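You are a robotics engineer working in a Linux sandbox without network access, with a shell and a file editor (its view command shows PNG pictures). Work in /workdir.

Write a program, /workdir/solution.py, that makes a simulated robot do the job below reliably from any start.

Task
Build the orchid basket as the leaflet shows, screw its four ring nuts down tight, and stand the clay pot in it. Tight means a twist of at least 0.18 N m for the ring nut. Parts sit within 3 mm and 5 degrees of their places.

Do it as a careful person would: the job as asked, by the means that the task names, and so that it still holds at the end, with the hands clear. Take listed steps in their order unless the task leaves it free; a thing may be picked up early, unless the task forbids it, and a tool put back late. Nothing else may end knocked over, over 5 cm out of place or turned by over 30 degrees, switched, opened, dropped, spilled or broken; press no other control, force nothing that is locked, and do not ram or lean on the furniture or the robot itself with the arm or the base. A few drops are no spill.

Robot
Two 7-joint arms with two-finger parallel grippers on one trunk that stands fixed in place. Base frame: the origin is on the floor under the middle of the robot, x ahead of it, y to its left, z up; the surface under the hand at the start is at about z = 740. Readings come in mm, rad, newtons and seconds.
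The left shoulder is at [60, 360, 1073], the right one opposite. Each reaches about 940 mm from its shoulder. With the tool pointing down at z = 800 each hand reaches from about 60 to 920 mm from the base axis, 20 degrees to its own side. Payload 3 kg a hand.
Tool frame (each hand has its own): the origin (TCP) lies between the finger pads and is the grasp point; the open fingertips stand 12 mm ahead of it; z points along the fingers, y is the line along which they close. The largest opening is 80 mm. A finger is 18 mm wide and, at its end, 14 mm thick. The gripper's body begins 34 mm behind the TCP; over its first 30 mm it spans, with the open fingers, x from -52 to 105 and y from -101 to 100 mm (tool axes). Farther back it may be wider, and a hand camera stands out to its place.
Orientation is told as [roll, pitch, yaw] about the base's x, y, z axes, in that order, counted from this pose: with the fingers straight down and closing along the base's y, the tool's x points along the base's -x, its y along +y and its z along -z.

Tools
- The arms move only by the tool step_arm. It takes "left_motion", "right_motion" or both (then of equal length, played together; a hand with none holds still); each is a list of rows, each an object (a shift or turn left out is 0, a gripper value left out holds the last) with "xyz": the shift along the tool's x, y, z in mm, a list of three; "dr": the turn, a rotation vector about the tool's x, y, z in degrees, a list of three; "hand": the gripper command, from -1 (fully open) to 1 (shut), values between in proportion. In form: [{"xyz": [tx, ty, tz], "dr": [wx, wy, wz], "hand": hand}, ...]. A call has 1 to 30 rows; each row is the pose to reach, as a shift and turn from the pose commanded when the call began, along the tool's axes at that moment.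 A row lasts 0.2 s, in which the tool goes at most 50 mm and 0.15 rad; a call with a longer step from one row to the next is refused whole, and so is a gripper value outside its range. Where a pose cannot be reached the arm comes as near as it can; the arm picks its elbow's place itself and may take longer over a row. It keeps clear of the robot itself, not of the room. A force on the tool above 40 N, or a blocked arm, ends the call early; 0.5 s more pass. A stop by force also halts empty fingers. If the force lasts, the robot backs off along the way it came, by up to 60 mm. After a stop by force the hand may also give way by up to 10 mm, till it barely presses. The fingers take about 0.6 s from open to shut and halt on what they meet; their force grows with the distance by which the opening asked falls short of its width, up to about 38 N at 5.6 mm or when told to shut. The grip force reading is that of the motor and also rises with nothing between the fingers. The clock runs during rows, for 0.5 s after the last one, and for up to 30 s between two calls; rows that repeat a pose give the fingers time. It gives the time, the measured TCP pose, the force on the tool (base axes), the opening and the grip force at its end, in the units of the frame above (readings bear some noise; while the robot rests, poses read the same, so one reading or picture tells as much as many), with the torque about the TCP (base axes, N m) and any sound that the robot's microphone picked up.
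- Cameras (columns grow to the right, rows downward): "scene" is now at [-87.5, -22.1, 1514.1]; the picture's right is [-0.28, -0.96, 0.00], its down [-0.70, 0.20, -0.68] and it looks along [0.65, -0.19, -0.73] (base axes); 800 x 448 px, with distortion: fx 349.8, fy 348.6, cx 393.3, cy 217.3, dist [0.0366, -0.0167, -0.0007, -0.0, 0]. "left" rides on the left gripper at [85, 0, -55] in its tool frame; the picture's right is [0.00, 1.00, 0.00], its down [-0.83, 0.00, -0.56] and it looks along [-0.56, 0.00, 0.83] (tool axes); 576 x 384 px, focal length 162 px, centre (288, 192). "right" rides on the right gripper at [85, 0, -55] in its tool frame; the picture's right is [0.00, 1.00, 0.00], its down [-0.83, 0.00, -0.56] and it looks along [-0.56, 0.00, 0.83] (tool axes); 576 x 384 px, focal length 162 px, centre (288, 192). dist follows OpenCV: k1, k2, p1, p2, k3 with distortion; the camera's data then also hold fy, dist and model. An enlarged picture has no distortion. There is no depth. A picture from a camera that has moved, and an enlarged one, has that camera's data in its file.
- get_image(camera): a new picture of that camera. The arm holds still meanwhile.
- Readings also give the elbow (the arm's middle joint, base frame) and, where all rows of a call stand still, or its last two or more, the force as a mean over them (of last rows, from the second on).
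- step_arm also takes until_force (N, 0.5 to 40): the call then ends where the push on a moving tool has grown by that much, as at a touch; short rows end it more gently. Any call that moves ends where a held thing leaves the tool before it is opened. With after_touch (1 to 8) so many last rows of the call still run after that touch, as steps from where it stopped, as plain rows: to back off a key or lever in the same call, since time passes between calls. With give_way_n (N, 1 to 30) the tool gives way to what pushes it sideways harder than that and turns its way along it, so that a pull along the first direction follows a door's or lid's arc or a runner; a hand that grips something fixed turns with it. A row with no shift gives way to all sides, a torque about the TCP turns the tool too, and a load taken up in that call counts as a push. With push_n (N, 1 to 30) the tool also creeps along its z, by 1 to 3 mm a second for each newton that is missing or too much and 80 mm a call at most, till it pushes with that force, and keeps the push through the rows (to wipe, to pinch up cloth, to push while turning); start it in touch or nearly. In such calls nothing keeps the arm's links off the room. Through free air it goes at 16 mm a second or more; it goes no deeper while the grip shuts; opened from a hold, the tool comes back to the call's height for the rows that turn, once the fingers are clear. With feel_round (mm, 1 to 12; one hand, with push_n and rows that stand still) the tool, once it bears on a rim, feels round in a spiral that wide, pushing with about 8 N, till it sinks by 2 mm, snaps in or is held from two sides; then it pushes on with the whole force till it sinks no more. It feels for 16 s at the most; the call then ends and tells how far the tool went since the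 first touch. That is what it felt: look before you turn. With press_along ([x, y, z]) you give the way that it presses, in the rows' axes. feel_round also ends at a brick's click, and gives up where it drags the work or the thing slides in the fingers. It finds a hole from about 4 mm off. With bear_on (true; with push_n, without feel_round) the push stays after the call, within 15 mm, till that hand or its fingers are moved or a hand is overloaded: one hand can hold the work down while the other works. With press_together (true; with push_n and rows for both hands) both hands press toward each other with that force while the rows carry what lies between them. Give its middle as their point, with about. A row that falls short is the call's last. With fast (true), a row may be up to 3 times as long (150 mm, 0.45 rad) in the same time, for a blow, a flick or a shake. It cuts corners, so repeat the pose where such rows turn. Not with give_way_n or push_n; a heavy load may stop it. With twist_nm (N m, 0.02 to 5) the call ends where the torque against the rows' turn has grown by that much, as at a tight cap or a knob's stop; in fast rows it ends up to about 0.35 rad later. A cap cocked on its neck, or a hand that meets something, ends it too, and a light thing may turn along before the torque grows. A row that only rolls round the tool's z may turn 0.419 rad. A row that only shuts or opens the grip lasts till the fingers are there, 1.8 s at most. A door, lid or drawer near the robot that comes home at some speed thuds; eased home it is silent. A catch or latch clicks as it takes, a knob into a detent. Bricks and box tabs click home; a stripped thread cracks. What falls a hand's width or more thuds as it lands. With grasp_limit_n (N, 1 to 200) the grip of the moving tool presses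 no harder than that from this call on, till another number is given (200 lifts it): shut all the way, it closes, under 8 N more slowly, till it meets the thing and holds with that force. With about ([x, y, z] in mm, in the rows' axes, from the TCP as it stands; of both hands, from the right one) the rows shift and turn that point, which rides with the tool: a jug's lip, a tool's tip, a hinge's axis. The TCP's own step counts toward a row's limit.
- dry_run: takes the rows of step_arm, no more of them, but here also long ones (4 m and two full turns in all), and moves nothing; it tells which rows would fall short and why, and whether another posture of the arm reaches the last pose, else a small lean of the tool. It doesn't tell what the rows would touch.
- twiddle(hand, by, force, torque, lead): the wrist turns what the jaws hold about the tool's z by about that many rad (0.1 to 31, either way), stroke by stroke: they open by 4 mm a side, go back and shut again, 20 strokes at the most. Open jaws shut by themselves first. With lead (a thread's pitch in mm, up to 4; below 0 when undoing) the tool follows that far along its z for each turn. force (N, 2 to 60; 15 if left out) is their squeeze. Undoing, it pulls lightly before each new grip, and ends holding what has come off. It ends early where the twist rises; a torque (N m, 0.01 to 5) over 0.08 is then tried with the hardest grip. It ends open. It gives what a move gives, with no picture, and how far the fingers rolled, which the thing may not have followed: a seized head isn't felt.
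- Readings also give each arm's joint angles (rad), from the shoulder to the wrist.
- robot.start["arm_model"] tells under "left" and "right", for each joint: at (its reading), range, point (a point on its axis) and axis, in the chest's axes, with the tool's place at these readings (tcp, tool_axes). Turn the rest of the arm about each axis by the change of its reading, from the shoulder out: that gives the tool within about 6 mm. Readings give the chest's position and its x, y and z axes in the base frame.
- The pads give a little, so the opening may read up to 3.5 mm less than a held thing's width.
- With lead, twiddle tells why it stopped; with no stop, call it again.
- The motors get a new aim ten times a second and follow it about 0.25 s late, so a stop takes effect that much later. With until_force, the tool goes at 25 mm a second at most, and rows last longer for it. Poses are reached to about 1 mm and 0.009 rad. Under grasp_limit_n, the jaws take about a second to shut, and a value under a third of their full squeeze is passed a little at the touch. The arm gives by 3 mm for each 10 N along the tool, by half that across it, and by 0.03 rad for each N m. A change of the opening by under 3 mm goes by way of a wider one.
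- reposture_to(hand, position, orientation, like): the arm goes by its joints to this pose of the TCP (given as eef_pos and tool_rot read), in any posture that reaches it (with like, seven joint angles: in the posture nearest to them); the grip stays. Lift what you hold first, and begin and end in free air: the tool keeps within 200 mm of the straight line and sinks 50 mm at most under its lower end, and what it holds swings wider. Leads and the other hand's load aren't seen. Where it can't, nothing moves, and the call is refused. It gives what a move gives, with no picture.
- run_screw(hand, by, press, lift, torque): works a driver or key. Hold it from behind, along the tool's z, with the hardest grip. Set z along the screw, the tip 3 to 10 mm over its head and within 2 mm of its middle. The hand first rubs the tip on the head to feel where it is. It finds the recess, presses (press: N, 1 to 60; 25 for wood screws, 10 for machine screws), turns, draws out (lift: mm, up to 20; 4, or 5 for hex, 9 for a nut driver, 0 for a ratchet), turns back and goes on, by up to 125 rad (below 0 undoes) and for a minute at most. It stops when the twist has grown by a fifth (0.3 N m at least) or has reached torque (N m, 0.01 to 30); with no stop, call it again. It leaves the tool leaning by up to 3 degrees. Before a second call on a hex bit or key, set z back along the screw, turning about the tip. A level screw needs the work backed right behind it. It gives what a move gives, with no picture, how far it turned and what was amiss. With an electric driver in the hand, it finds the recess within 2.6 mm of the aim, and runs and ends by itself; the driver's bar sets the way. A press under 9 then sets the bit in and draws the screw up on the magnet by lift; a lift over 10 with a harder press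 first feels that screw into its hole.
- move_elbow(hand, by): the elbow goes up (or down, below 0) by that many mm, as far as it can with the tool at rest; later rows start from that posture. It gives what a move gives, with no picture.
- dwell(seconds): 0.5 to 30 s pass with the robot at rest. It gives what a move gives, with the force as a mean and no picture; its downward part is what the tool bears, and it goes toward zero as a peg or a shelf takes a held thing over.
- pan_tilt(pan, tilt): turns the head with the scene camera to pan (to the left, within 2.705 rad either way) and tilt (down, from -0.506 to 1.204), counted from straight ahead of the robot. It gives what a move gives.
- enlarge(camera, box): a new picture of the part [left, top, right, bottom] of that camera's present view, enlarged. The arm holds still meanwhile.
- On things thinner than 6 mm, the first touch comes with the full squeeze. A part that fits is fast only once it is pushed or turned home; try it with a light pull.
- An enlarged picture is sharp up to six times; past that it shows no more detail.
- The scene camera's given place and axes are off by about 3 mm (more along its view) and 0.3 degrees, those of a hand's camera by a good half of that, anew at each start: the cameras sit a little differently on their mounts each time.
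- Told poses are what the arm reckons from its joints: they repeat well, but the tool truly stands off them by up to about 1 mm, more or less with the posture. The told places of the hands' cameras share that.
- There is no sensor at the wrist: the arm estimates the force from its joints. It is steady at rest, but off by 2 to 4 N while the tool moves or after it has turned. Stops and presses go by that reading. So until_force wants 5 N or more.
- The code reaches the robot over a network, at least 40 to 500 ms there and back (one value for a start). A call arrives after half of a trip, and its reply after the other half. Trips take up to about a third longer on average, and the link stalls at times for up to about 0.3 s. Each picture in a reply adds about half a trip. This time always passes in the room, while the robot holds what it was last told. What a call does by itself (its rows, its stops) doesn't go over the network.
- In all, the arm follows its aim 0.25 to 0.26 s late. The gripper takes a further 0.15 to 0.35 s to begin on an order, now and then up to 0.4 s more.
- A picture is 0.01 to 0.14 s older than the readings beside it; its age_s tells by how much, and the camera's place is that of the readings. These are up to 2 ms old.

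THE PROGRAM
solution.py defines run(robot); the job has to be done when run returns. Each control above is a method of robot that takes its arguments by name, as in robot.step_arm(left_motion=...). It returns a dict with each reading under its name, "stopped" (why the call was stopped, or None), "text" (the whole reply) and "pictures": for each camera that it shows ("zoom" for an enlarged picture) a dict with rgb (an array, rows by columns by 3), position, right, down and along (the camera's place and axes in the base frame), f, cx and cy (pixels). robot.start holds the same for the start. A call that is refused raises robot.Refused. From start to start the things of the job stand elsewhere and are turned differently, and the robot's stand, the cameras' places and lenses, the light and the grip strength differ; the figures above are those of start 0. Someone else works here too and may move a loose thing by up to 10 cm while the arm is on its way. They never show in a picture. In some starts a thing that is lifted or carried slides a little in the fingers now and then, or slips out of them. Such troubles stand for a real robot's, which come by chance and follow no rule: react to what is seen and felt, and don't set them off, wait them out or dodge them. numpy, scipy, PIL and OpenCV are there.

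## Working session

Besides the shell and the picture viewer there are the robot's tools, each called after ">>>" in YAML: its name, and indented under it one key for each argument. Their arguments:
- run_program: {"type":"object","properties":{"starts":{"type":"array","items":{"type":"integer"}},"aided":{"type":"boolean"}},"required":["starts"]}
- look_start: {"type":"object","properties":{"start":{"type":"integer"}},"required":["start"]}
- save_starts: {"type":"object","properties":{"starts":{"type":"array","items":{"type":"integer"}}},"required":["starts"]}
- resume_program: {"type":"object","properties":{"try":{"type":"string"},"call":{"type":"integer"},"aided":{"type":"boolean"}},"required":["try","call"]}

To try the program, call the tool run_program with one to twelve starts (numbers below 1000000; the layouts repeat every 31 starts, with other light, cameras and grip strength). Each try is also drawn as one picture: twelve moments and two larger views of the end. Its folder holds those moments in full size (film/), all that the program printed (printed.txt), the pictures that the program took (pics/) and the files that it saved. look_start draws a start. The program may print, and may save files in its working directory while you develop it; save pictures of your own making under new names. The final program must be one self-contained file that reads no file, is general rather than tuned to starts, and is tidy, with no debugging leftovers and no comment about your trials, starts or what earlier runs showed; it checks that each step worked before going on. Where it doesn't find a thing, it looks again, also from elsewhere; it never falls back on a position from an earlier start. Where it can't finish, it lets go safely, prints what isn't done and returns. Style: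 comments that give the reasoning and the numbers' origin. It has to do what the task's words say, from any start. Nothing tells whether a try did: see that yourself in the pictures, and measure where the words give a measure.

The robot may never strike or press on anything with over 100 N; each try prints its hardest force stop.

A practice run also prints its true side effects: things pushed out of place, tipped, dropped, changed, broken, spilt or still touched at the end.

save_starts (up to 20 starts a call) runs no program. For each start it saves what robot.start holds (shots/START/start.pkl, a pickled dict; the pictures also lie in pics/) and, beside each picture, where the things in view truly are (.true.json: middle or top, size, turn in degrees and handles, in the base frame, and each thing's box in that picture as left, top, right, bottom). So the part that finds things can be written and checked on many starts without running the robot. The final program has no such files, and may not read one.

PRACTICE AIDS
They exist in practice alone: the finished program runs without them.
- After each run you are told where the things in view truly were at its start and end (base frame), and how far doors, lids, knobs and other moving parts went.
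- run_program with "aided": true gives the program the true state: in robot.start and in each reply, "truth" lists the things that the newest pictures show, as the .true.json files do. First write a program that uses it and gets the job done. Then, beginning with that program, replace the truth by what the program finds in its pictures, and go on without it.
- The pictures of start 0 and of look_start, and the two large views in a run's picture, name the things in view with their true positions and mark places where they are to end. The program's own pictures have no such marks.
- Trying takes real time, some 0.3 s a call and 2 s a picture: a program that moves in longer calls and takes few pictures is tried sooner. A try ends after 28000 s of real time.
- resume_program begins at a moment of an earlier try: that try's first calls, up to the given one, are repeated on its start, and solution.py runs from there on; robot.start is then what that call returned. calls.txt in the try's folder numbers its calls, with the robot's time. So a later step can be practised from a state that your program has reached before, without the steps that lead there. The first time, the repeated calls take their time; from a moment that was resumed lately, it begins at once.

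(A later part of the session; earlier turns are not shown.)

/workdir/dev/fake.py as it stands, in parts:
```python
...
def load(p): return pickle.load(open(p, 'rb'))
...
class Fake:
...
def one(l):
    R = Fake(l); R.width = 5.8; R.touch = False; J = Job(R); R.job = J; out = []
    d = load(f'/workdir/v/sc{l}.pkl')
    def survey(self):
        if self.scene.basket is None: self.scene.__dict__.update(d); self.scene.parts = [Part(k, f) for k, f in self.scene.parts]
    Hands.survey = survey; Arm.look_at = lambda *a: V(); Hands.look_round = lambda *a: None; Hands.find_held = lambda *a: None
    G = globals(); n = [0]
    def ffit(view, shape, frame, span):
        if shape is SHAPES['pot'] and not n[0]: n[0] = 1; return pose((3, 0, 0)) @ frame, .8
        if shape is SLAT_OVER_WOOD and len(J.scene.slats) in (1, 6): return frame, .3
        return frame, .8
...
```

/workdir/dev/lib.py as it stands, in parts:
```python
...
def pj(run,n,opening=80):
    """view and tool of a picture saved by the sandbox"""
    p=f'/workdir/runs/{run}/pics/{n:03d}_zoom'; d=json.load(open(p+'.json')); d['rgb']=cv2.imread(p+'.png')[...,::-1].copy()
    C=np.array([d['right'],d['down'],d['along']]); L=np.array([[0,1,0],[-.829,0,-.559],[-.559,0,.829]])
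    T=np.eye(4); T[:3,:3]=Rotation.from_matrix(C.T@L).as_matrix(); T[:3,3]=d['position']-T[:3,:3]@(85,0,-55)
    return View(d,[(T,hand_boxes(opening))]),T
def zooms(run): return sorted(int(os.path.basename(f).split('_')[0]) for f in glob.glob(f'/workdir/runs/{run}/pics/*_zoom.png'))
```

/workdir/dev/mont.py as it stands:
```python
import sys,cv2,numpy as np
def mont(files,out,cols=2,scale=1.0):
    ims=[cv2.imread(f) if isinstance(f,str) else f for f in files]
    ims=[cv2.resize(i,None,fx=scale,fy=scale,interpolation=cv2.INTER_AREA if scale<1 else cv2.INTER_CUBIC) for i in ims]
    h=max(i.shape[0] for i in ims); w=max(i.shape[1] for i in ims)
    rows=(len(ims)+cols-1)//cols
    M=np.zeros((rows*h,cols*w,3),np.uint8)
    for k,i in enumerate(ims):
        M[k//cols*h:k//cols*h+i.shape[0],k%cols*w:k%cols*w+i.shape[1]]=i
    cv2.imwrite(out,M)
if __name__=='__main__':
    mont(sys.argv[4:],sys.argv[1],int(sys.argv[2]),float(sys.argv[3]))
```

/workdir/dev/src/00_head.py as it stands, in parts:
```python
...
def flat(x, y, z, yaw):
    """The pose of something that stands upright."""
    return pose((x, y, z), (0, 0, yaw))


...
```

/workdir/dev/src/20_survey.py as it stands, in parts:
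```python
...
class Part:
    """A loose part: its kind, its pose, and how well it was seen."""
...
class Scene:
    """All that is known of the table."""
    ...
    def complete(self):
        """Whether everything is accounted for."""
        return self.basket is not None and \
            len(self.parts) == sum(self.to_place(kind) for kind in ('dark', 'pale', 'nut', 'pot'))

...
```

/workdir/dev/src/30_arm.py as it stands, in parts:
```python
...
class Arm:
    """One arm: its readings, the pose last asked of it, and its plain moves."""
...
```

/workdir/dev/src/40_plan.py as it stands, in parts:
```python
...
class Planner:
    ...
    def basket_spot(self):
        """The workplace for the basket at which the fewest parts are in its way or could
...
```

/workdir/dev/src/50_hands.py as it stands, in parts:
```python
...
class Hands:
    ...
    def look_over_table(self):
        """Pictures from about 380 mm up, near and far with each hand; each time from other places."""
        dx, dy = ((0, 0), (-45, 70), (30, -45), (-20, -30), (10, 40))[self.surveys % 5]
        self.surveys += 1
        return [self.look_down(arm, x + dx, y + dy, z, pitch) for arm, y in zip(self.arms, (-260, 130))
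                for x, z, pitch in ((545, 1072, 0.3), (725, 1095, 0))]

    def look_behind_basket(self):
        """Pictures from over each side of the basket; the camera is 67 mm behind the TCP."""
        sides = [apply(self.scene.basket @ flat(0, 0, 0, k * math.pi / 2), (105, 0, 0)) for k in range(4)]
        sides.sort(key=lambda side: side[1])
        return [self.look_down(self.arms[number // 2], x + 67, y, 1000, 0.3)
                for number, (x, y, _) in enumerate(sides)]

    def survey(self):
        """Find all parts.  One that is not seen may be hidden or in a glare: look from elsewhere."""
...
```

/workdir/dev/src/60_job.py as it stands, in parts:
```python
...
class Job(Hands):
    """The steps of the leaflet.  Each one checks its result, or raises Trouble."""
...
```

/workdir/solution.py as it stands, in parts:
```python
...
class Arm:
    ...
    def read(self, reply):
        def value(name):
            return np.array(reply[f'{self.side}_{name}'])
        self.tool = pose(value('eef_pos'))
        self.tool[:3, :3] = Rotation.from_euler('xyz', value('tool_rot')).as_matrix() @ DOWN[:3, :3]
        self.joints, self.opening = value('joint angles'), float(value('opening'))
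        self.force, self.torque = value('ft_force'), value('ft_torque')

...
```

```bash
cd /workdir/dev; cat src/20_survey.py
```

```text
# ---------------------------------------------------------------- finding things
FALLEN = 'fallen '          # before a kind: a slat on its side, or a nut that has toppled
ON_SIDE = SLAT[[0, 2, 1]]
SHAPES = {'dark': slat_shape(WARM), 'fallen dark': Shape().add_wood((0, 0, 0), ON_SIDE, WARM),
          'pale': slat_shape(PALE), 'fallen pale': Shape().add_wood((0, 0, 0), ON_SIDE, PALE),
          'nut': nut_shape(np.eye(4)), 'fallen nut': nut_shape(LYING),
          'pot': pot_shape(), 'floor': basket_shape()}
SLAT_OVER_WOOD, SLAT_TOP = slat_shape(ANY), slat_shape(ANY, ends=False)
# A true fit explains 0.6 to 0.9 of a shape's edges, a chance one 0.4 at most.
GOOD_FIT = 0.5
LEAN = 0.4                  # a leaflet leans back on its flap by 0.42 to 0.5


class Part:
    """A loose part: its kind, its pose, and how well it was seen."""

    def __init__(self, kind, frame, quality=1.0):
        self.kind, self.frame, self.quality = kind, frame, quality

    def sort(self):
        """Its kind, whichever way up it lies."""
        return self.kind.removeprefix(FALLEN)

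    def is_slat(self):
        return self.sort() in LAYERS

    def in_sight(self, view):
        """The share of it that a view can show."""
        return view.shows(apply(self.frame, SHAPES[self.kind].points())).mean()

    def solids(self):
        """Boxes round it, as (pose, half sizes)."""
        if self.is_slat():
            return [(self.frame, SLAT if self.kind in LAYERS else ON_SIDE)]
        if self.kind == 'floor':
            return floor_solids(self.frame)
        if self.sort() == 'nut':
            frame = self.frame if self.kind == 'nut' else self.frame @ LYING
            return [(frame @ pose(6 * UP), (9, 9, 6)), (frame @ pose(RING_AT * UP), (16, 3, 16))]
        return [(self.frame @ flat(0, 0, POT_HEIGHT / 2, k * math.pi / 4), (POT_RADIUS, 17, 45))
                for k in range(4)]


def fit_nut(view, frame, reach, height=0):
    """Fit a standing nut, whichever way its ring is turned."""
    return max((fit(view, SHAPES['nut'], frame @ flat(0, 0, 0, k * math.pi / 5),
                    (reach, reach, height, 0, 0, 0.32)) for k in range(-2, 3)), key=lambda r: r[1])


def fit_fallen_nut(view, frame):
    """Fit a fallen nut, whichever way it points; most of its brass is 10 mm behind the ring."""
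    return max((fit(view, SHAPES['fallen nut'], frame @ flat(0, 0, 0, k * math.pi / 6) @ pose((10, 0, 0)),
                    (8, 8, 0, 0, 0, 0.27)) for k in range(12)), key=lambda r: r[1])


class Plan:
    """A picture redrawn as seen from straight above, for things at one height."""
    CELL = 2.0

    def __init__(self, view, height):
        self.view, self.height = view, height
        rim = np.array([view.point(np.array(corner) * view.size, height)
                        for corner in itertools.product((0, 1), repeat=2)])
        low = np.maximum(rim.min(0)[:2], view.eye[:2] - 520)
        high = np.minimum(rim.max(0)[:2], view.eye[:2] + 520)
        self.x, self.y = (np.arange(a, b, self.CELL) for a, b in zip(low, high))
        self.points = np.stack(np.meshgrid(self.x, self.y, [height], indexing='ij'), -1)[:, :, 0]
        self.pixels = view.project(self.points)
        self.valid = ((self.pixels > 1) & (self.pixels < view.size - 2)).all(-1)

    def draw(self, image):
        return sample(image, self.pixels, cv2.BORDER_CONSTANT)

    def matches(self, mask, template, least, most):
        """The best (x, y, yaw) of a template of (x, y, half x, half y, weight)
        rectangles, each of which counts with the mean of the mask under it."""
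        reach = max(math.hypot(abs(x) + dx, abs(y) + dy) for x, y, dx, dy, _ in template)
        axis = np.arange(-int(reach / self.CELL), int(reach / self.CELL) + 1) * self.CELL
        u, v = np.meshgrid(axis, axis, indexing='ij')
        mask = self.draw(mask)
        yaws = np.arange(36) * math.pi / 36
        scores = []
        for yaw in yaws:
            a, b = u * math.cos(yaw) + v * math.sin(yaw), v * math.cos(yaw) - u * math.sin(yaw)
            kernel = np.zeros(u.shape, np.float32)
            for x, y, dx, dy, weight in template:
                inside = (abs(a - x) <= dx) & (abs(b - y) <= dy)
                kernel += inside * np.float32(weight / inside.sum())
            scores.append(cv2.filter2D(mask, -1, kernel, borderType=cv2.BORDER_CONSTANT))
        best, turn = np.max(scores, 0), np.argmax(scores, 0)
        peaks = np.argwhere((best > least) & (best >= cv2.dilate(best, np.ones((15, 15)))))
        found = []
        for i, j in sorted(peaks, key=lambda peak: -best[peak[0], peak[1]]):
            # A flat peak is many cells wide, and must count only once.
            if all(math.hypot(self.x[i] - x, self.y[j] - y) > 14 for x, y, _ in found):
                found.append((self.x[i], self.y[j], yaws[turn[i, j]]))
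        return found[:most]


class Sighting:
    """The search for the kit's parts in one picture of the table."""

    def __init__(self, view):
        self.view = view
        # The grey table fills most of any picture, so its tones are the medians.
        self.table = np.median(view.tones[::4, ::4].reshape(-1, 3), 0)
        self.light, self.yellow, self.red = cv2.split(view.tones - self.table)
        # Wood is 0.15 to 0.45 yellower than the table; where the light burns pale
        # wood white, it still is a narrow bright strip.
        strips = cv2.morphologyEx(self.light, cv2.MORPH_TOPHAT, np.ones((31, 31)))
        strips *= view.rgb[..., 1] > 215
        self.wood = np.clip(np.maximum(self.yellow / 0.2, strips / 0.15), 0, 1)
        # Brass is 0.3 to 0.7 more yellow than red, wood 0.27 at most.
        self.brass = np.clip((self.yellow - self.red - 0.26) / 0.1, 0, 1)

    def leave_out(self, solids):
        """Search no more where these boxes stand."""
        free = 1 - outline(self.view, solids, 3)
        self.wood, self.brass = self.wood * free, self.brass * free

    def slat_kind(self, frame):
        """Dark wood is as red as it is yellow; pale wood is yellower, or brighter."""
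        points = apply(frame, [(x, y, SLAT[2]) for x in range(-55, 56, 5) for y in (-4, 4)])
        seen = self.view.shows(points)
        points = points[seen] if seen.any() else points
        tones = sample(self.view.tones, self.view.project(points)[None])[0] - self.table
        light, yellow, red = np.median(tones, 0)
        return 'dark' if red > 0.6 * yellow and red > 0.1 + 0.1 * light else 'pale'

    def slats(self, fallen):
        template = [(0, 0, 76, 7, 1), (0, 20, 76, 3, -0.3), (0, -20, 76, 3, -0.3),
                    (91, 0, 5, 7, -0.2), (-91, 0, 5, 7, -0.2)]
        found = []
        for x, y, yaw in Plan(self.view, TABLE + 10).matches(self.wood, template, 0.45, 24):
            frame = flat(x, y, TABLE + SLAT[2], yaw)
            frame, quality = fit(self.view, SHAPES[self.slat_kind(frame)], frame, (14, 6, 0, 0, 0, 0.07))
            seen = self.view.shows(apply(frame, np.linspace(-1, 1, 20)[:, None] * (80, 0, 0))).mean()
            if quality > GOOD_FIT and seen > 0.7 and self.holes_up(frame):
                found.append(Part(self.slat_kind(frame), frame, quality * (0.5 + 0.5 * seen)))
            elif fallen and seen == 1:
                kind = FALLEN + self.slat_kind(frame)
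                frame, quality = fit(self.view, SHAPES[kind], raised(frame, 1), (9, 3, 0, 0, 0, 0.03))
                if quality > GOOD_FIT + 0.1:    # with no holes to prove it, it ranks lower
                    found.append(Part(kind, frame, quality / 2))
        return found

    def holes_up(self, frame):
        """Whether a slat shows a hole on top at each end that is in view: a hole is
        darker than the wood beside it by 1 or so, the wood's grain by 0.15."""
        depths = []
        for x in (-PITCH, PITCH):
            hole = apply(frame, [(x + dx, dy, SLAT[2]) for dx in (-2, 0, 2) for dy in (-2, 0, 2)])
            wood = apply(frame, [(x + dx, dy, SLAT[2]) for dx in (-9, 9) for dy in (-3, 0, 3)])
            if self.view.shows(wood).all():
                hole, wood = (sample(self.light, self.view.project(points)[None])
                              for points in (hole, wood))
                depths.append(np.abs(hole - np.median(wood)).max())
        return bool(depths) and min(depths) > 0.25

    def spots(self, mask, height, size, least):
        """Places at a height where a mask is densest over about this size."""
        plan = Plan(self.view, height)
        dense = cv2.GaussianBlur(plan.draw(mask), (0, 0), size / 3 / plan.CELL)
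        window = np.ones((int(size / plan.CELL) | 1,) * 2)
        peaks = np.argwhere((dense > least) & (dense >= cv2.dilate(dense, window)))
        return [plan.points[i, j, :2] for i, j in sorted(peaks, key=lambda p: -dense[p[0], p[1]])]

    def nuts(self, fallen):
        found = []
        for x, y in self.spots(self.brass, TABLE + 20, 24, 0.1)[:8]:
            found.append(Part('nut', *fit_nut(self.view, flat(x, y, TABLE, 0), 8)))
            if fallen:
                under = self.view.point(self.view.project(np.array([x, y, TABLE + 20])), TABLE + 8)
                found.append(Part('fallen nut', *fit_fallen_nut(self.view, pose(under - 8 * UP))))
        return [nut for nut in found if nut.quality > GOOD_FIT and nut.in_sight(self.view) > 0.4]

    def pots(self):
        clay = np.clip((self.red - 0.36) / 0.08, 0, 1)      # clay 0.55, dark wood 0.35 at most
        found = [Part('pot', *fit(self.view, SHAPES['pot'], flat(x, y, TABLE, 0), (22, 22, 0, 0, 0, 0)))
                 for x, y in self.spots(clay, TABLE + 65, 80, 0.5)[:2]]
        return [pot for pot in found if pot.quality > GOOD_FIT]

    def parts(self, fallen):
        """All loose parts; with fallen, also those that have tipped over."""
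        return self.slats(fallen) + self.nuts(fallen) + self.pots()

    def basket(self, slats, before):
        """The pose of the basket with these slats on it, and the quality of the fit."""
        template = [(0, 0, 48, 75, 0.5), (0, 66, 80, 8, 0.25), (0, -66, 80, 8, 0.25),
                    (0, 98, 80, 6, -0.25), (0, -98, 80, 6, -0.25)]
        if slats:
            template += [(98, 0, 6, 80, -0.25), (-98, 0, 6, 80, -0.25)]
        else:
            template += [(68, 0, 12, 45, -0.25), (-68, 0, 12, 45, -0.25)]
        plan = Plan(self.view, TABLE + 20 + 4 * len(slats))
        shape, fits = basket_shape(slats), [(np.eye(4), 0.0)]
        for x, y, yaw in plan.matches(self.wood, template, 0.3, 3):
            if slats:       # its outline then no longer tells its four sides apart
                yaw = yaw_of(before) + wrap(yaw - yaw_of(before), math.pi / 2)
            fits.append(fit(self.view, shape, flat(x, y, TABLE, yaw), (16, 16, 0, 0, 0, 0.12)))
        return max(fits, key=lambda result: result[1])


def basket_solid(frame, height=ROD_TOP):
    return frame @ pose((0, 0, height / 2)), (80, 80, height / 2)


def floor_solids(frame):
    """The bare floor and its rods."""
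    return [basket_solid(frame, FLOOR_TOP)] + \
        [(frame @ pose(rod + UP * ROD_TOP / 2), (3, 3, ROD_TOP / 2)) for rod in RODS]


def outline(view, solids, margin):
    """A mask of the pixels that these boxes cover."""
    mask = np.zeros(view.size[::-1], np.float32)
    for frame, half in solids:
        points = apply(frame, corners((0, 0, 0), np.add(half, margin)))
        if ((points - view.eye) @ view.axes[2]).min() > 10:
            hull = cv2.convexHull(np.rint(view.project(points)).astype(np.int32))
            cv2.fillConvexPoly(mask, hull, 1)
    return mask


def covers(view, solids, point):
    """Whether a point lies within the outline of these boxes."""
    return sample(outline(view, solids, 3), view.project(point)[None, None])[0, 0] > 0


def step_along(image, axis, near, far):
    """The mean over cells near to far ahead, less that over those behind."""
    kernel = np.zeros(2 * far + 1)
    kernel[far + near:], kernel[:far - near + 1] = 1, -1
    return ndimage.correlate1d(image, kernel / (far - near + 1), axis=axis, mode='nearest')


def find_leaflets(sight, plan, hidden, behind_pot, nearest):
    """A leaflet's foot is a long sharp step from the table to brighter, grey paper."""
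    light = plan.draw(sight.light)
    grey = plan.valid & ~hidden & (np.abs(plan.draw(sight.yellow)) < 0.2)
    ink = (plan.draw(sight.yellow) > 0.2) & ~ndimage.binary_dilation(hidden, iterations=2)
    rise = step_along(light, 0, 1, 2)
    foot = cv2.erode(grey.astype(np.uint8), np.ones((7, 1))) & (plan.x > nearest)[:, None]
    foot &= (rise > 0.1) & (rise > 0.4 * step_along(light, 0, 8, 12)) & (step_along(light, 0, 3, 14) > 0.08)
    foot = cv2.morphologyEx(foot, cv2.MORPH_OPEN, np.ones((1, 9)))
    labels, count = ndimage.label(cv2.dilate(foot, np.ones((3, 21))))   # rods break the line
    solids = []
    for label in range(1, count + 1):
        x, y = plan.points[(labels == label) & (foot > 0)][:, :2].T
        if np.ptp(y) < 50:
            continue
        slope, offset = np.polyfit(y, x, 1)
        ends = [y.min(), y.max()]
        # Unlike a shadow's edge, it has drawings behind it, over a tenth of the paper.
        back = plan.x[:, None] - offset - slope * plan.y
        paper = (back > 8) & (back < 64) & (plan.y > ends[0]) & (plan.y < ends[1]) & plan.valid
        if abs(slope) > 0.25 or (paper & ink).sum() < 0.05 * paper.sum() \
                or covers(plan.view, solids, np.array([x.mean(), y.mean(), TABLE])):
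            continue
        for end, way in enumerate((-1, 1)):     # an end behind the pot may lie further on
            for _ in range(8):
                ends[end] += 5 * way * behind_pot[np.abs(plan.x - offset - slope * ends[end]).argmin(),
                                                  np.abs(plan.y - ends[end] - 8 * way).argmin()]
        middle = np.mean(ends)
        base = flat(offset + slope * middle, middle, TABLE, -math.atan(slope))
        solids.append((base @ pose(turn=(0, LEAN, 0)) @ pose((50, 0, 150)),
                       (50, np.ptp(ends) / 2 + 3, 150)))
    return solids


def find_border(sight, plan, hidden, axis, limit):
    """The place, below limit on this axis, of the strongest long step in tone, where a
    wall or the floor begins, and its size.  Shadows are neither long nor coloured."""
    tones = np.where((plan.valid & ~hidden)[..., None], plan.draw(sight.view.tones), np.nan)
    step = np.abs(step_along(tones[..., 1], axis, 2, 6)) + 0.1 * np.abs(step_along(tones[..., 0], axis, 1, 2))
    step = np.moveaxis(step, axis, 0)
    places = (plan.x, plan.y)[axis]
    rows = np.flatnonzero((np.isfinite(step).sum(1) > 50) & (places < limit))
    if not len(rows):
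        return 0.0, 0.0
    sizes = np.nanmedian(step[rows], 1)
    return sizes.max(), places[rows[sizes.argmax()]]


def find_strangers(sight, plan, hidden):
    """Boxes round all that is coloured and not ours.  From above, a thing seems to
    stretch away from the camera by as much as it is tall, which bounds its height."""
    odd = np.maximum(np.abs(plan.draw(sight.yellow)), np.abs(plan.draw(sight.red))) > 0.22
    odd = cv2.morphologyEx((odd & plan.valid & ~hidden).astype(np.uint8), cv2.MORPH_OPEN, np.ones((3, 3)))
    labels, count = ndimage.label(odd)
    eye, solids = sight.view.eye, []
    for label in range(1, count + 1):
        points = plan.points[labels == label][:, :2]
        if len(points) < 25:
            continue
        away = np.hypot(*(points - eye[:2]).T)
        middle, size, angle = cv2.minAreaRect(points.astype(np.float32))
        # Little that lies on a table is much taller than it is wide.
        height = min((eye[2] - TABLE) * (1 - away.min() / away.max()), 1.5 * min(size), 140)
        solids.append((flat(*middle, TABLE + height / 2, math.radians(angle)),
                       (size[0] / 2, size[1] / 2, height / 2)))
    return solids


class Scene:
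    """All that is known of the table."""

    def __init__(self):
        self.parts = []         # loose parts
        self.basket = None      # the floor's pose
        self.slats = []         # (layer, side) of the slats that are on
        self.nuts = []          # numbers of the rods that have their nut
        self.potted = False     # whether the pot is in
        self.leaflets, self.strangers = [], []      # boxes that must not be touched
        self.wall = None        # y of the wall on the right
        self.front = None       # x from which on the table is known to bear

    def add(self, parts):
        """Take in parts; of two sightings in one place the better one stays."""
        kept = []
        for part in sorted(self.parts + parts, key=lambda part: -part.quality):
            inside = self.basket is not None and \
                np.abs(apply(inverse(self.basket), part.frame[:3, 3])[:2]).max() < 78
            spare = sum(other.sort() == part.sort() for other in kept) >= self.to_place(part.sort())
            # The table's edge is a long brown strip too.
            edge = part.kind == 'fallen dark' and part.frame[0, 3] < self.front + 10
            if not (inside or spare or edge or any(same_place(part, other) for other in kept)):
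                kept.append(part)
        self.parts = kept

    def basket_solids(self):
        if self.basket is None:
            return []
        solids = floor_solids(self.basket)
        solids += [(self.basket @ slat_place(*place), SLAT) for place in self.slats]
        solids += Part('pot', raised(self.basket, FLOOR_TOP)).solids() * self.potted
        return solids + [(self.basket @ pose(RODS[rod] + UP * (STACK_TOP + 21)), (15, 15, 21))
                         for rod in self.nuts]

    def to_place(self, kind):
        """How many parts of a kind are not on the basket yet."""
        if kind in LAYERS:
            return 2 * LAYERS.count(kind) - sum(LAYERS[layer] == kind for layer, _ in self.slats)
        return len(RODS) - len(self.nuts) if kind == 'nut' else 1 - self.potted

    def loose(self, kind):
        return [part for part in self.parts if part.kind == kind]

    def complete(self):
        """Whether everything is accounted for."""
        return self.basket is not None and \
            len(self.parts) == sum(self.to_place(kind) for kind in ('dark', 'pale', 'nut', 'pot'))

    def screened(self, view):
        """The view, knowing that the basket hides what lies behind it."""
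        view = copy.copy(view)
        if self.basket is not None:
            view.screens = view.screens + [(self.basket, basket_shape(self.slats).boxes)]
        return view

    def survey(self, views, fallen):
        """Find the basket and the parts anew, and the first time their surroundings."""
        sights = [Sighting(view) for view in views]
        frame, quality = max((sight.basket(self.slats, self.basket) for sight in sights),
                             key=lambda result: result[1])
        if quality > GOOD_FIT:
            self.basket = frame
        found = []
        for sight in sights:
            sight.view = self.screened(sight.view)
            sight.leave_out(self.basket_solids() + self.leaflets)
            # What was taken for a stranger is ours only if it fits beyond doubt.
            found += [part for part in sight.parts(fallen) if part.quality > GOOD_FIT + 0.2
                      or not covers(sight.view, self.strangers, part.frame[:3, 3])]
        for nut in (part for part in found if fallen and part.sort() == 'nut'):
            # From one side a standing nut can look like a fallen one, but not from all.
            nut.quality = np.average(
                [fit(sight.view, SHAPES[nut.kind], nut.frame, (5, 5, 0, 0, 0, 0.1))[1] for sight in sights],
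                weights=[nut.in_sight(sight.view) ** 4 for sight in sights])
        self.parts = []
        self.add(found)
        self.strangers = [(frame, half) for frame, half in self.strangers
                          if all(gap(frame, part.frame) > 20 for part in self.parts)]
        if self.wall is None and self.basket is not None:
            self.survey_room(sights)

    def survey_room(self, sights):
        ours = [solid for part in self.parts for solid in part.solids()]
        ours += floor_solids(self.basket)
        plans = [(sight, Plan(sight.view, TABLE)) for sight in sights]
        walls, fronts = [], []
        for sight, plan in plans:
            hidden = plan.draw(outline(sight.view, ours, 2)) > 0
            pot = outline(sight.view, [box for pot in self.loose('pot') for box in pot.solids()], 0)
            self.leaflets += find_leaflets(sight, plan, hidden, plan.draw(pot) > 0,
                                           self.basket[0, 3] + 60)
            walls.append(find_border(sight, plan, hidden, 1, -450))
            fronts.append(find_border(sight, plan, hidden, 0, 400))
        # A wall is about 0.1 yellower than the table, the floor more; grain makes 0.02.
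        size, self.wall = max(walls)
        if size < 0.04:
            self.wall = min(plan.y[0] for _, plan in plans)
        size, self.front = max(fronts)
        if size < 0.06:
            self.front = min(plan.x[0] for _, plan in plans)
        for sight, plan in plans:
            hidden = plan.draw(outline(sight.view, ours + self.leaflets, 8)) > 0
            hidden |= (plan.x < self.front + 6)[:, None] | (plan.y < self.wall + 12)
            self.strangers += find_strangers(sight, plan, hidden)


def same_place(part, other):
    """Whether two sightings overlap, so that they cannot both be true."""
    return clearance(part.solids(), other.solids()) < -4
```

```bash
cd /workdir/dev; cat src/40_plan.py
```

```text
# ---------------------------------------------------------------- planning
SWINGS = (0, 0.3, -0.3, 0.6, -0.6)      # of the elbow, about the line to the wrist
# Where an arm waits while the other works: by its own shoulder, high over the table.
PARKED = {'left': tool_at(380, 450, 1050, 0), 'right': tool_at(380, -370, 1100, 0)}
HEAD = (pose((-60, 0, 1450)), (130, 110, 170))      # the robot's own, round its camera
TABLE_TOP = (pose((700, 0, TABLE - 20)), (700, 1000, 20))


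class Move:
    """A part, the arm and grasp to take it with, and where to set it down, if at all."""

    def __init__(self, arm, part, grasp, spot=None):
        self.arm, self.part, self.grasp, self.spot = arm, part, grasp, spot
        self.cost, self.joints = grasp.cost, None

    def tool(self):
        return self.part.frame @ self.grasp.tool

    def is_drag(self):
        return not self.grasp.opening and self.spot is not None

    def hand(self):
        """Boxes round the hand and its arm, at the part."""
        return placed(self.part.frame, self.grasp.solids) + self.arm.linkage.solids(self.joints)

    def solids(self):
        """The room that it takes to get the part off its place."""
        if not self.is_drag():
            return self.hand()
        pull = (self.spot - self.part.frame)[:3, 3]
        return swept(self.hand(), pull) + swept(grown(self.part.solids(), 3), pull)[1:]


def swept(solids, shift):
    count = math.ceil(np.linalg.norm(shift) / 20)
    return [solid for step in np.linspace(0 * shift, shift, count + 1)
            for solid in placed(pose(step), solids)]


def work_room(basket):
    """The room that the hands need at the basket: the fingers reach 22 mm beyond its
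    sides, and the grippers' bodies, from 68 mm over the table on, 100 mm."""
    return [(basket @ pose(48 * UP), (102, 102, 48)), (basket @ pose(168 * UP), (180, 180, 100))]


def skirts(straight, middle):
    """Stops on the two ways round a place, 170 mm out and 60 degrees apart at most, that
    are turned as the poses of a straight path are.  The shorter way comes first."""
    first, last = (math.atan2(*(straight[end][:2, 3] - middle)[::-1]) for end in (0, -1))
    short = wrap(last - first)
    for turn in (short, short - math.copysign(2 * math.pi, short)):
        stops = []
        for share in np.linspace(0, 1, math.ceil(abs(turn) / 1.05) + 1)[1:-1]:
            angle = first + share * turn
            stops.append(straight[int(share * len(straight))].copy())
            stops[-1][:2, 3] = middle + 170 * np.array([math.cos(angle), math.sin(angle)])
        yield stops


def ways(linkage, start, goal, detours=None):
    """Paths from start to goal: first any detours, then the straight one, then ones
    that run ever higher up, or that draw back to open space and turn the hand there."""
    def line(a, b):     # the way round that keeps the last joint within its range
        return between(a, b, linkage.roll(a) - linkage.roll(b)
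                       + linkage.bearing(b[:3, 3]) - linkage.bearing(a[:3, 3]))

    def by_way_of(stops):
        stops = [start, *stops, goal]
        return [at for a, b in zip(stops, stops[1:])
                if b is goal or not is_near(a, b, 3, 0.02) for at in line(a, b)]
    if detours:
        yield from map(by_way_of, detours([start] + line(start, goal)))
    yield line(start, goal)
    via = (500, math.copysign(180, linkage.shoulder[1]))
    for rise in (0, 50, 110):
        z = max(start[2, 3], goal[2, 3]) + rise
        turns = [tool_at(*via, z, linkage.easy_yaw(via) - linkage.roll(end)) for end in (start, goal)]
        high = [at_height(start, z), at_height(goal, z)]
        yield from map(by_way_of, (high, turns, [high[0], *turns, high[1]]))


class Planner:
    """Works out grasps, free places and paths from what is known of the scene."""

    def __init__(self, scene, arms):
        self.scene, self.arms = scene, arms
        self.target = None  # where the basket is to go, while that is being cleared
        self.dead_ends = []     # poses of the tool that could not be got to
        # Till the wall has been seen, it is taken to be just clear of the right shoulder.
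        self.assumed_wall = min(arm.linkage.shoulder[1] for arm in arms) - 145
        self.waiting = {arm: placed(PARKED[other.side], hand_solids(80))
                        + other.linkage.solids(other.linkage.upright(PARKED[other.side]))
                        for arm, other in (arms, arms[::-1])}

    def site(self):
        return self.scene.basket if self.target is None else self.target

    def room(self):
        """What must not be touched, grown by the error of its survey."""
        wall = self.assumed_wall if self.scene.wall is None else self.scene.wall
        return grown(self.scene.leaflets + self.scene.strangers, 3) \
            + [(pose((500, wall - 200, 1200)), (1500, 200, 1000))]

    def fixtures(self, part=None):
        """The room and the basket, unless that is the part to be moved."""
        moving = part is not None and part.kind == 'floor'
        return self.room() + ([] if moving else self.scene.basket_solids())

    def obstacles(self, part=None):
        return self.fixtures(part) + [solid for other in self.scene.parts if other is not part
                                      for solid in other.solids()]

    def reaches(self, arm, tool, others):
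        return self.posture(arm, tool, others) is not None

    def posture(self, arm, tool, others):
        """One in which the arm can come down to a pose, clear of others and the other arm."""
        if not (arm.linkage.spans(tool) and arm.linkage.spans(at_height(tool, HOVER))):
            return None
        others = others + grown(self.waiting[arm], 30) + [HEAD, TABLE_TOP]
        for swing in SWINGS:
            low = arm.linkage.upright(tool, swing)
            rise = low is not None and arm.linkage.follow(low, between(tool, at_height(tool, HOVER)))
            if rise and clearance(arm.linkage.solids(low) + arm.linkage.solids(rise[-1]), others) > 5:
                return low
        return None

    def moves(self, part, use, arms, others):
        """The grasps of one use that are clear of others and in reach, the best first."""
        grasps = [grasp for grasp in grasps_for(part.kind)[use]
                  if any(arm.linkage.spans(part.frame @ grasp.tool) for arm in arms)]
        gaps = clearances([grasp.solids for grasp in grasps], placed(inverse(part.frame), others))
        moves = []
        for (grasp, room), arm in itertools.product(zip(grasps, gaps), arms):
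            if room > 0.5:
                move = Move(arm, part, grasp)
                stretch = gap(move.tool(), pose(arm.linkage.shoulder))
                move.cost += abs(stretch - 550) / 60 - 0.7 * min(room, 10)
                moves.append(move)
        for move in sorted(moves, key=lambda move: move.cost):
            if any(is_near(move.tool(), end, 8, 0.1) for end in self.dead_ends):
                continue
            move.joints = self.posture(move.arm, move.tool(), others)
            if move.joints is not None:
                yield move

    def first_move(self, part, uses, arms, others):
        return next((move for use in uses for move in self.moves(part, use, arms, others)), None)

    def can_take(self, part, spot, use, arms):
        """Whether a part could be taken from a spot, with the basket built beside it."""
        others = grown(self.obstacles(part) + [basket_solid(self.site())], (5, 5, 0))
        return self.first_move(Part(part.kind, spot), [use], arms, others) is not None

    def free_spots(self, move, arms, keep_clear=()):
        """Poses near by where the move's part can be set down, with room for the
        fingers all round, and from where one of arms can take it directly."""
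        part, others = move.part, self.obstacles(move.part)
        spots = [flat(x, y, TABLE + RESTING[part.kind], yaw_of(part.frame) + turn)
                 for x in np.arange(self.scene.front + 50, 800, 25) for y in range(-450, 300, 25)
                 for turn in np.arange(-3, 5) * math.pi / 4]
        spots = [spot for spot in spots if move.arm.linkage.spans(spot @ move.grasp.hold)]
        # The pot is tall enough to hinder the hand at parts well away from it.
        extra = 50 if part.kind == 'pot' else 0
        bounds = others + work_room(self.site()) + list(keep_clear) \
            + [(pose((self.scene.front - 500, 0, TABLE)), (500, 1000, 100))]
        gaps = clearances([grown(Part(part.kind, spot).solids(), (extra, extra, 0)) for spot in spots],
                          bounds) + extra
        ranked = [(gap(spot, part.frame) + 25 * abs(wrap(yaw_of(spot) - yaw_of(part.frame)))
                   - 8 * min(room, 40 + extra), spot) for spot, room in zip(spots, gaps) if room > 22]
        hand = hand_solids(move.grasp.opening)
        for _, spot in sorted(ranked, key=lambda entry: entry[0])[:400]:
            tool = spot @ move.grasp.hold
            if clearance(placed(tool, hand), others) > 1 and self.reaches(move.arm, tool, others) \
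                    and self.can_take(part, spot, 'direct', arms):
                yield spot

    def shift(self, part, arms, keep_clear=(), depth=2):
        """The next move toward having a part where one of arms can take it directly:
        to carry it to a free spot, to draw it out, or to shift what is in its way."""
        others = self.obstacles(part)
        carries = [move for arm in self.arms
                   for move in itertools.islice(self.moves(part, 'other', [arm], others), 2)]
        for move in sorted(carries, key=lambda move: move.cost):
            move.spot = next(self.free_spots(move, arms, keep_clear), None)
            if move.spot is not None:
                return move
        move = None if carries else next(self.drags(part, arms, others), None)
        if move or not depth:
            return move
        wishes = list(itertools.islice(self.moves(part, 'other', self.arms, self.fixtures()), 8)) \
            or list(itertools.islice(self.drags(part, arms, self.fixtures()), 4))
        for wish in sorted(wishes, key=lambda wish: len(self.in_way(wish.solids(), part))):
            for other in self.in_way(wish.solids(), part):
                move = self.shift(other, self.arms, [*keep_clear, *wish.solids()], depth - 1)
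                if move:
                    return move
        return None

    def drags(self, part, arms, others):
        """Ways to draw a part to where it can be taken, if possible directly."""
        holds = list(itertools.islice(self.moves(part, 'press', self.arms, others), 40))
        pulls = [length * np.array([-math.cos(angle), math.sin(angle), 0])
                 for length in (40, 70, 100, 130, 170) for angle in (0, 0.4, -0.4, 0.8, -0.8, 1.3, -1.3)]
        pulls = [pull for pull in pulls
                 if holds and clearance(swept(grown(part.solids(), 3), pull)[1:], others) > 0]
        for (use, takers), pull in itertools.product((('direct', arms), ('other', self.arms)), pulls):
            spot = pose(pull) @ part.frame
            if not self.first_move(Part(part.kind, spot), [use], takers, grown(others, (5, 5, 0))):
                continue
            for press in holds:
                move = copy.copy(press)
                move.spot = spot
                if move.grasp.across * (pull @ part.frame[:3, 1]) <= 0 \
                        and clearance(move.solids(), others) > 0 \
                        and self.reaches(move.arm, spot @ move.grasp.tool, others):
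                    yield move
                    break

    def in_way(self, solids, part=None):
        return [other for other in self.scene.parts
                if other is not part and clearance(other.solids(), solids) <= 0.5]

    def next_move(self, kind, arms):
        """How to go on with getting a part of this kind into the hand of one of arms.
        Parts near the basket go first, which makes room there."""
        parts = sorted(self.scene.loose(kind), key=lambda part: gap(part.frame, self.scene.basket))
        moves = itertools.chain(
            (self.first_move(part, ['direct'], arms, self.obstacles(part)) for part in parts),
            (self.shift(part, arms, depth=depth) for depth in (0, 2) for part in parts))
        return next(filter(None, moves), None)

    def workplace(self, basket):
        """Whether the basket stands well on the table there, with room for the hands,
        and with its rods, 93 mm out, in easy reach of both arms."""
        return all(460 < gap(basket, pose(arm.linkage.shoulder)) < 690 for arm in self.arms) \
            and basket[0, 3] > self.scene.front + 130 and abs(basket[1, 3]) < 150 \
            and clearance(work_room(basket), self.room()) > 5

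    def basket_spot(self):
        """The workplace for the basket at which the fewest parts are in its way or could
        no longer be taken, and those parts."""
        spots = [flat(x, y, TABLE, yaw_of(self.scene.basket))
                 for x in range(400, 660, 15) for y in range(-135, 150, 15)]
        spots = [spot for spot in spots if self.workplace(spot)]
        if not spots:
            raise Trouble('there is no place for the basket that both arms reach')
        towers = grown([basket_solid(spot, STACK_TOP + NUT_HEIGHT) for spot in spots], 8)
        blocked, costs = [], np.array([gap(spot, pose((520, 0, 0))) / 300 for spot in spots])
        # When a nut comes tight it turns the basket a little, and swings its corners out.
        swings = [[(spot @ flat(0, 0, 20, k * math.pi / 8), (150, 30, 20)) for k in range(8)] for spot in spots]
        costs += np.maximum(-clearances(swings, self.room()), 0) / 8
        for part in self.scene.parts:
            for use, cost in (('direct', 1), ('other', 3), ('press', 3)):
                moves = list(itertools.islice(self.moves(part, use, self.arms, self.room()), 6))
                if moves:
                    break
            shut_in = [separations(move.hand(), towers).min(0) < 0 for move in moves]
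            under = clearances([work_room(spot) for spot in spots], part.solids()) < 0
            blocked.append(under | (np.all(shut_in, 0) & bool(moves)))
            costs += cost * blocked[-1]
        best = costs.argmin()
        return spots[best], [part for part, flags in zip(self.scene.parts, blocked) if flags[best]]

    def retreats(self, parts):
        """Short pulls that take the basket to another workplace, well away from these parts."""
        basket = self.scene.basket
        others = self.obstacles(Part('floor', basket))
        pulls = [length * np.array([math.cos(angle), math.sin(angle), 0])
                 for length in (70, 110, 160, 220) for angle in np.arange(24) * math.pi / 12]
        pulls = [pull for pull in pulls if self.workplace(pose(pull) @ basket)
                 and clearance(swept([basket_solid(basket)], pull)[1:], others) > -2]
        return sorted(pulls, key=lambda pull: np.linalg.norm(pull) / 3 - min(
            [gap(pose(pull) @ basket, part.frame) for part in parts] + [260]))

    def round_basket(self, straight):
        """The fingers are too short to get a nut out of the basket, so none is carried
        across it, nor along the table's edge."""
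        return [stops for stops in skirts(straight, self.scene.basket[:2, 3])
                if self.scene.slats and all(stop[0, 3] > self.scene.front + 40 for stop in stops)]

    def low_to_basket(self, straight):
        """The clay pot stays low, where a fall does it no harm, till it is beside the basket.
        It may first have to come forward past the leaflet."""
        start, goal = straight[0], straight[-1]
        for near in [at for at in straight if gap(at, self.scene.basket) < 280][:1]:
            low = at_height(near, start[2, 3])
            turned = pose((low - goal)[:3, 3]) @ goal
            for first in ([], [pose((-90, 0, 0)) @ start]):
                yield [*first, low, turned, at_height(turned, goal[2, 3])]

    def route(self, arm, goal, then=()):
        """A clear path to goal, from which the arm can go on through the poses then.
        It comes in legs, each with the posture to take first, or None to keep the one."""
        others = self.obstacles(arm.part) + [solid for other in self.arms if other is not arm
                                             for solid in other.solids()]
        hand = hand_solids(arm.opening if arm.part else 80) + arm.load()
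        linkage = arm.linkage
        if not linkage.spans(goal):
            return None

        def hand_room(poses):
            return clearances([placed(at, hand) for at in poses], others).min()

        def arm_room(postures):
            return clearance([solid for joints in postures for solid in linkage.solids(joints)],
                             others + [HEAD])
        # Where an end of the path is itself tight, the rest may be as tight.
        hand_least = min(12, hand_room([arm.aim, goal])) - 1.5
        arm_least = min(0, arm_room([arm.joints]) - 3)

        def postures_along(joints, poses):
            """Clear postures along poses: going on from joints, or else such that the
            elbow stands well at the end or at the beginning."""
            starts = ((linkage.upright(poses[end], swing), 1 + 2 * end)
                      for swing in SWINGS for end in (-1, 0))
            for first, way in itertools.chain([(joints, 1)], starts):
                postures = first is not None and linkage.follow(first, poses[::way])
                if postures and abs(postures[::way][0][6] - joints[6]) < 1.5 \
                        and np.abs(np.array(postures)[:, 2]).max() < 1.3 and arm_room(postures) > arm_least:
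                    return postures[::way]
            return None
        detours = arm.part and {'nut': self.round_basket, 'pot': self.low_to_basket}.get(arm.part.sort())
        for path in ways(linkage, arm.aim, goal, detours):
            if hand_room(path) < hand_least:
                continue
            # A long turn of the hand swings the elbow, which is then set right under way.
            route, joints, at = [], arm.joints, arm.aim
            for first in range(0, len(path), 8):
                leg = path[first:first + 8]
                rest = list(then) if first + 8 >= len(path) else []
                postures = postures_along(joints, [at] + leg + rest)
                if postures is None:
                    break
                if np.abs(postures[0] - joints).max() > 0.05:
                    route.append((postures[0], leg))
                else:
                    posture, before = route.pop() if route else (None, [])
                    route.append((posture, before + leg))
                joints, at = postures[len(leg)], leg[-1]
            else:
                return route
        return None
```

```bash
cd /workdir/dev; export OMP_NUM_THREADS=1 OPENBLAS_NUM_THREADS=1; cat > t_lb.py <<'E'
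from fake import *
import fake
def two(l):
    R = Fake(l); R.width = 5.8; R.touch = False; J = Job(R); R.job = J
    d = load(f'/workdir/v/sc{l}.pkl'); S=J.scene; S.__dict__.update(d); S.parts=[Part(k,f) for k,f in S.parts]
    Arm.picture=lambda *a: None
    b,_=J.planner.basket_spot(); rng=np.random.default_rng(l); out=[]
    S.parts=[p for p in S.parts if p.kind=='pot']
    S.slats=[(a,s) for a in range(5) for s in (-1,1)]; S.nuts=[0,1,2]
    for k in range(3):
        S.basket=b@flat(0,0,0,0 if k==0 else rng.uniform(-.8,.8))
        try:
            J.look_over_table(); J.look_behind_basket(); J.look_over_table(); out.append('ok')
        except Exception as e: out.append(repr(e))
    return l,b[:2,3].round(),out
import multiprocessing as mp
with mp.Pool(2) as p:
    for r in p.imap(two, range(31)):
        if set(r[2])!={'ok'}: print(r)
print('done')
E
time python t_lb.py; ls /workdir/runs/036_start176 | head; sed -n 1,14p /workdir/runs/036_start176/calls.txt | cut -c1-150
```

```text
done
calls.txt
film
film.png
pics
printed.txt
solution.py
1 3.4 s step_arm
2 5.4 s step_arm
3 5.5 s enlarge
4 8.0 s step_arm
5 8.1 s enlarge
6 10.6 s step_arm
7 13.8 s step_arm
8 13.9 s enlarge
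9 16.4 s step_arm
10 16.5 s enlarge
11 27.6 s step_arm
12 27.8 s enlarge
13 29.3 s step_arm
14 30.1 s step_arm
real	0m27.268s
user	0m52.973s
sys	0m0.320s
```

```bash
cd /workdir/dev; export OMP_NUM_THREADS=1 OPENBLAS_NUM_THREADS=1; cat > t_sv.py <<'E'
from lib import *
import multiprocessing as mp
def one(run):
    views=[pj(run,n)[0] for n in zooms(run)[:4]]
    S=Scene(); t=time.time(); S.survey(views,False)
    from collections import Counter
    return run, S.complete(), dict(Counter(p.kind for p in S.parts)), 'minq %.2f'%min(p.quality for p in S.parts), 'leaf',len(S.leaflets),'str',len(S.strangers),'wall',round(S.wall),'front',round(S.front),'t %.1f'%(time.time()-t)
with mp.Pool(2) as p:
    for r in p.imap(one,[f'036_start{n}' for n in range(167,179)]): print(*r)
E
time python t_sv.py
```

```text
036_start167 True {'dark': 6, 'nut': 4, 'pale': 4, 'pot': 1} minq 0.63 leaf 3 str 15 wall -575 front 255 t 6.1
036_start168 True {'dark': 6, 'pale': 4, 'nut': 4, 'pot': 1} minq 0.68 leaf 3 str 18 wall -626 front 280 t 6.2
036_start169 True {'dark': 6, 'pale': 4, 'nut': 4, 'pot': 1} minq 0.68 leaf 3 str 15 wall -528 front 258 t 5.6
036_start170 True {'dark': 6, 'pale': 4, 'nut': 4, 'pot': 1} minq 0.75 leaf 3 str 16 wall -541 front 283 t 6.2
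036_start171 True {'dark': 6, 'nut': 4, 'pale': 4, 'pot': 1} minq 0.72 leaf 3 str 16 wall -528 front 283 t 5.8
036_start172 True {'pale': 4, 'pot': 1, 'dark': 6, 'nut': 4} minq 0.72 leaf 3 str 16 wall -529 front 283 t 5.5
036_start173 True {'dark': 6, 'pale': 4, 'nut': 4, 'pot': 1} minq 0.72 leaf 3 str 16 wall -527 front 279 t 5.4
036_start174 True {'dark': 6, 'pale': 4, 'pot': 1, 'nut': 4} minq 0.74 leaf 3 str 18 wall -526 front 277 t 5.7
036_start175 True {'dark': 6, 'pale': 4, 'pot': 1, 'nut': 4} minq 0.68 leaf 3 str 16 wall -527 front 280 t 5.7
036_start176 True {'dark': 6, 'pale': 4, 'nut': 4, 'pot': 1} minq 0.74 leaf 3 str 15 wall -526 front 255 t 5.4
036_start177 True {'dark': 6, 'pale': 4, 'nut': 4, 'pot': 1} minq 0.71 leaf 4 str 16 wall -530 front 282 t 5.5
036_start178 True {'dark': 6, 'pale': 4, 'pot': 1, 'nut': 4} minq 0.72 leaf 3 str 16 wall -526 front 280 t 5.1
real	0m34.811s
user	1m7.290s
sys	0m1.201s
```

```bash
cd /workdir; cat dev/src/*.py > solution.py; python -c "import ast;ast.parse(open('solution.py').read())"; python -m pyflakes solution.py 2>&1 | head; awk 'length>115' solution.py | wc -l; md5sum solution.py; rm -rf dev/src_bak6; cp -r dev/src dev/src_bak6
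```

```text
python3.13: No module named pyflakes
0
aca3a45be933d69989cbfdb296ebd675  solution.py
```

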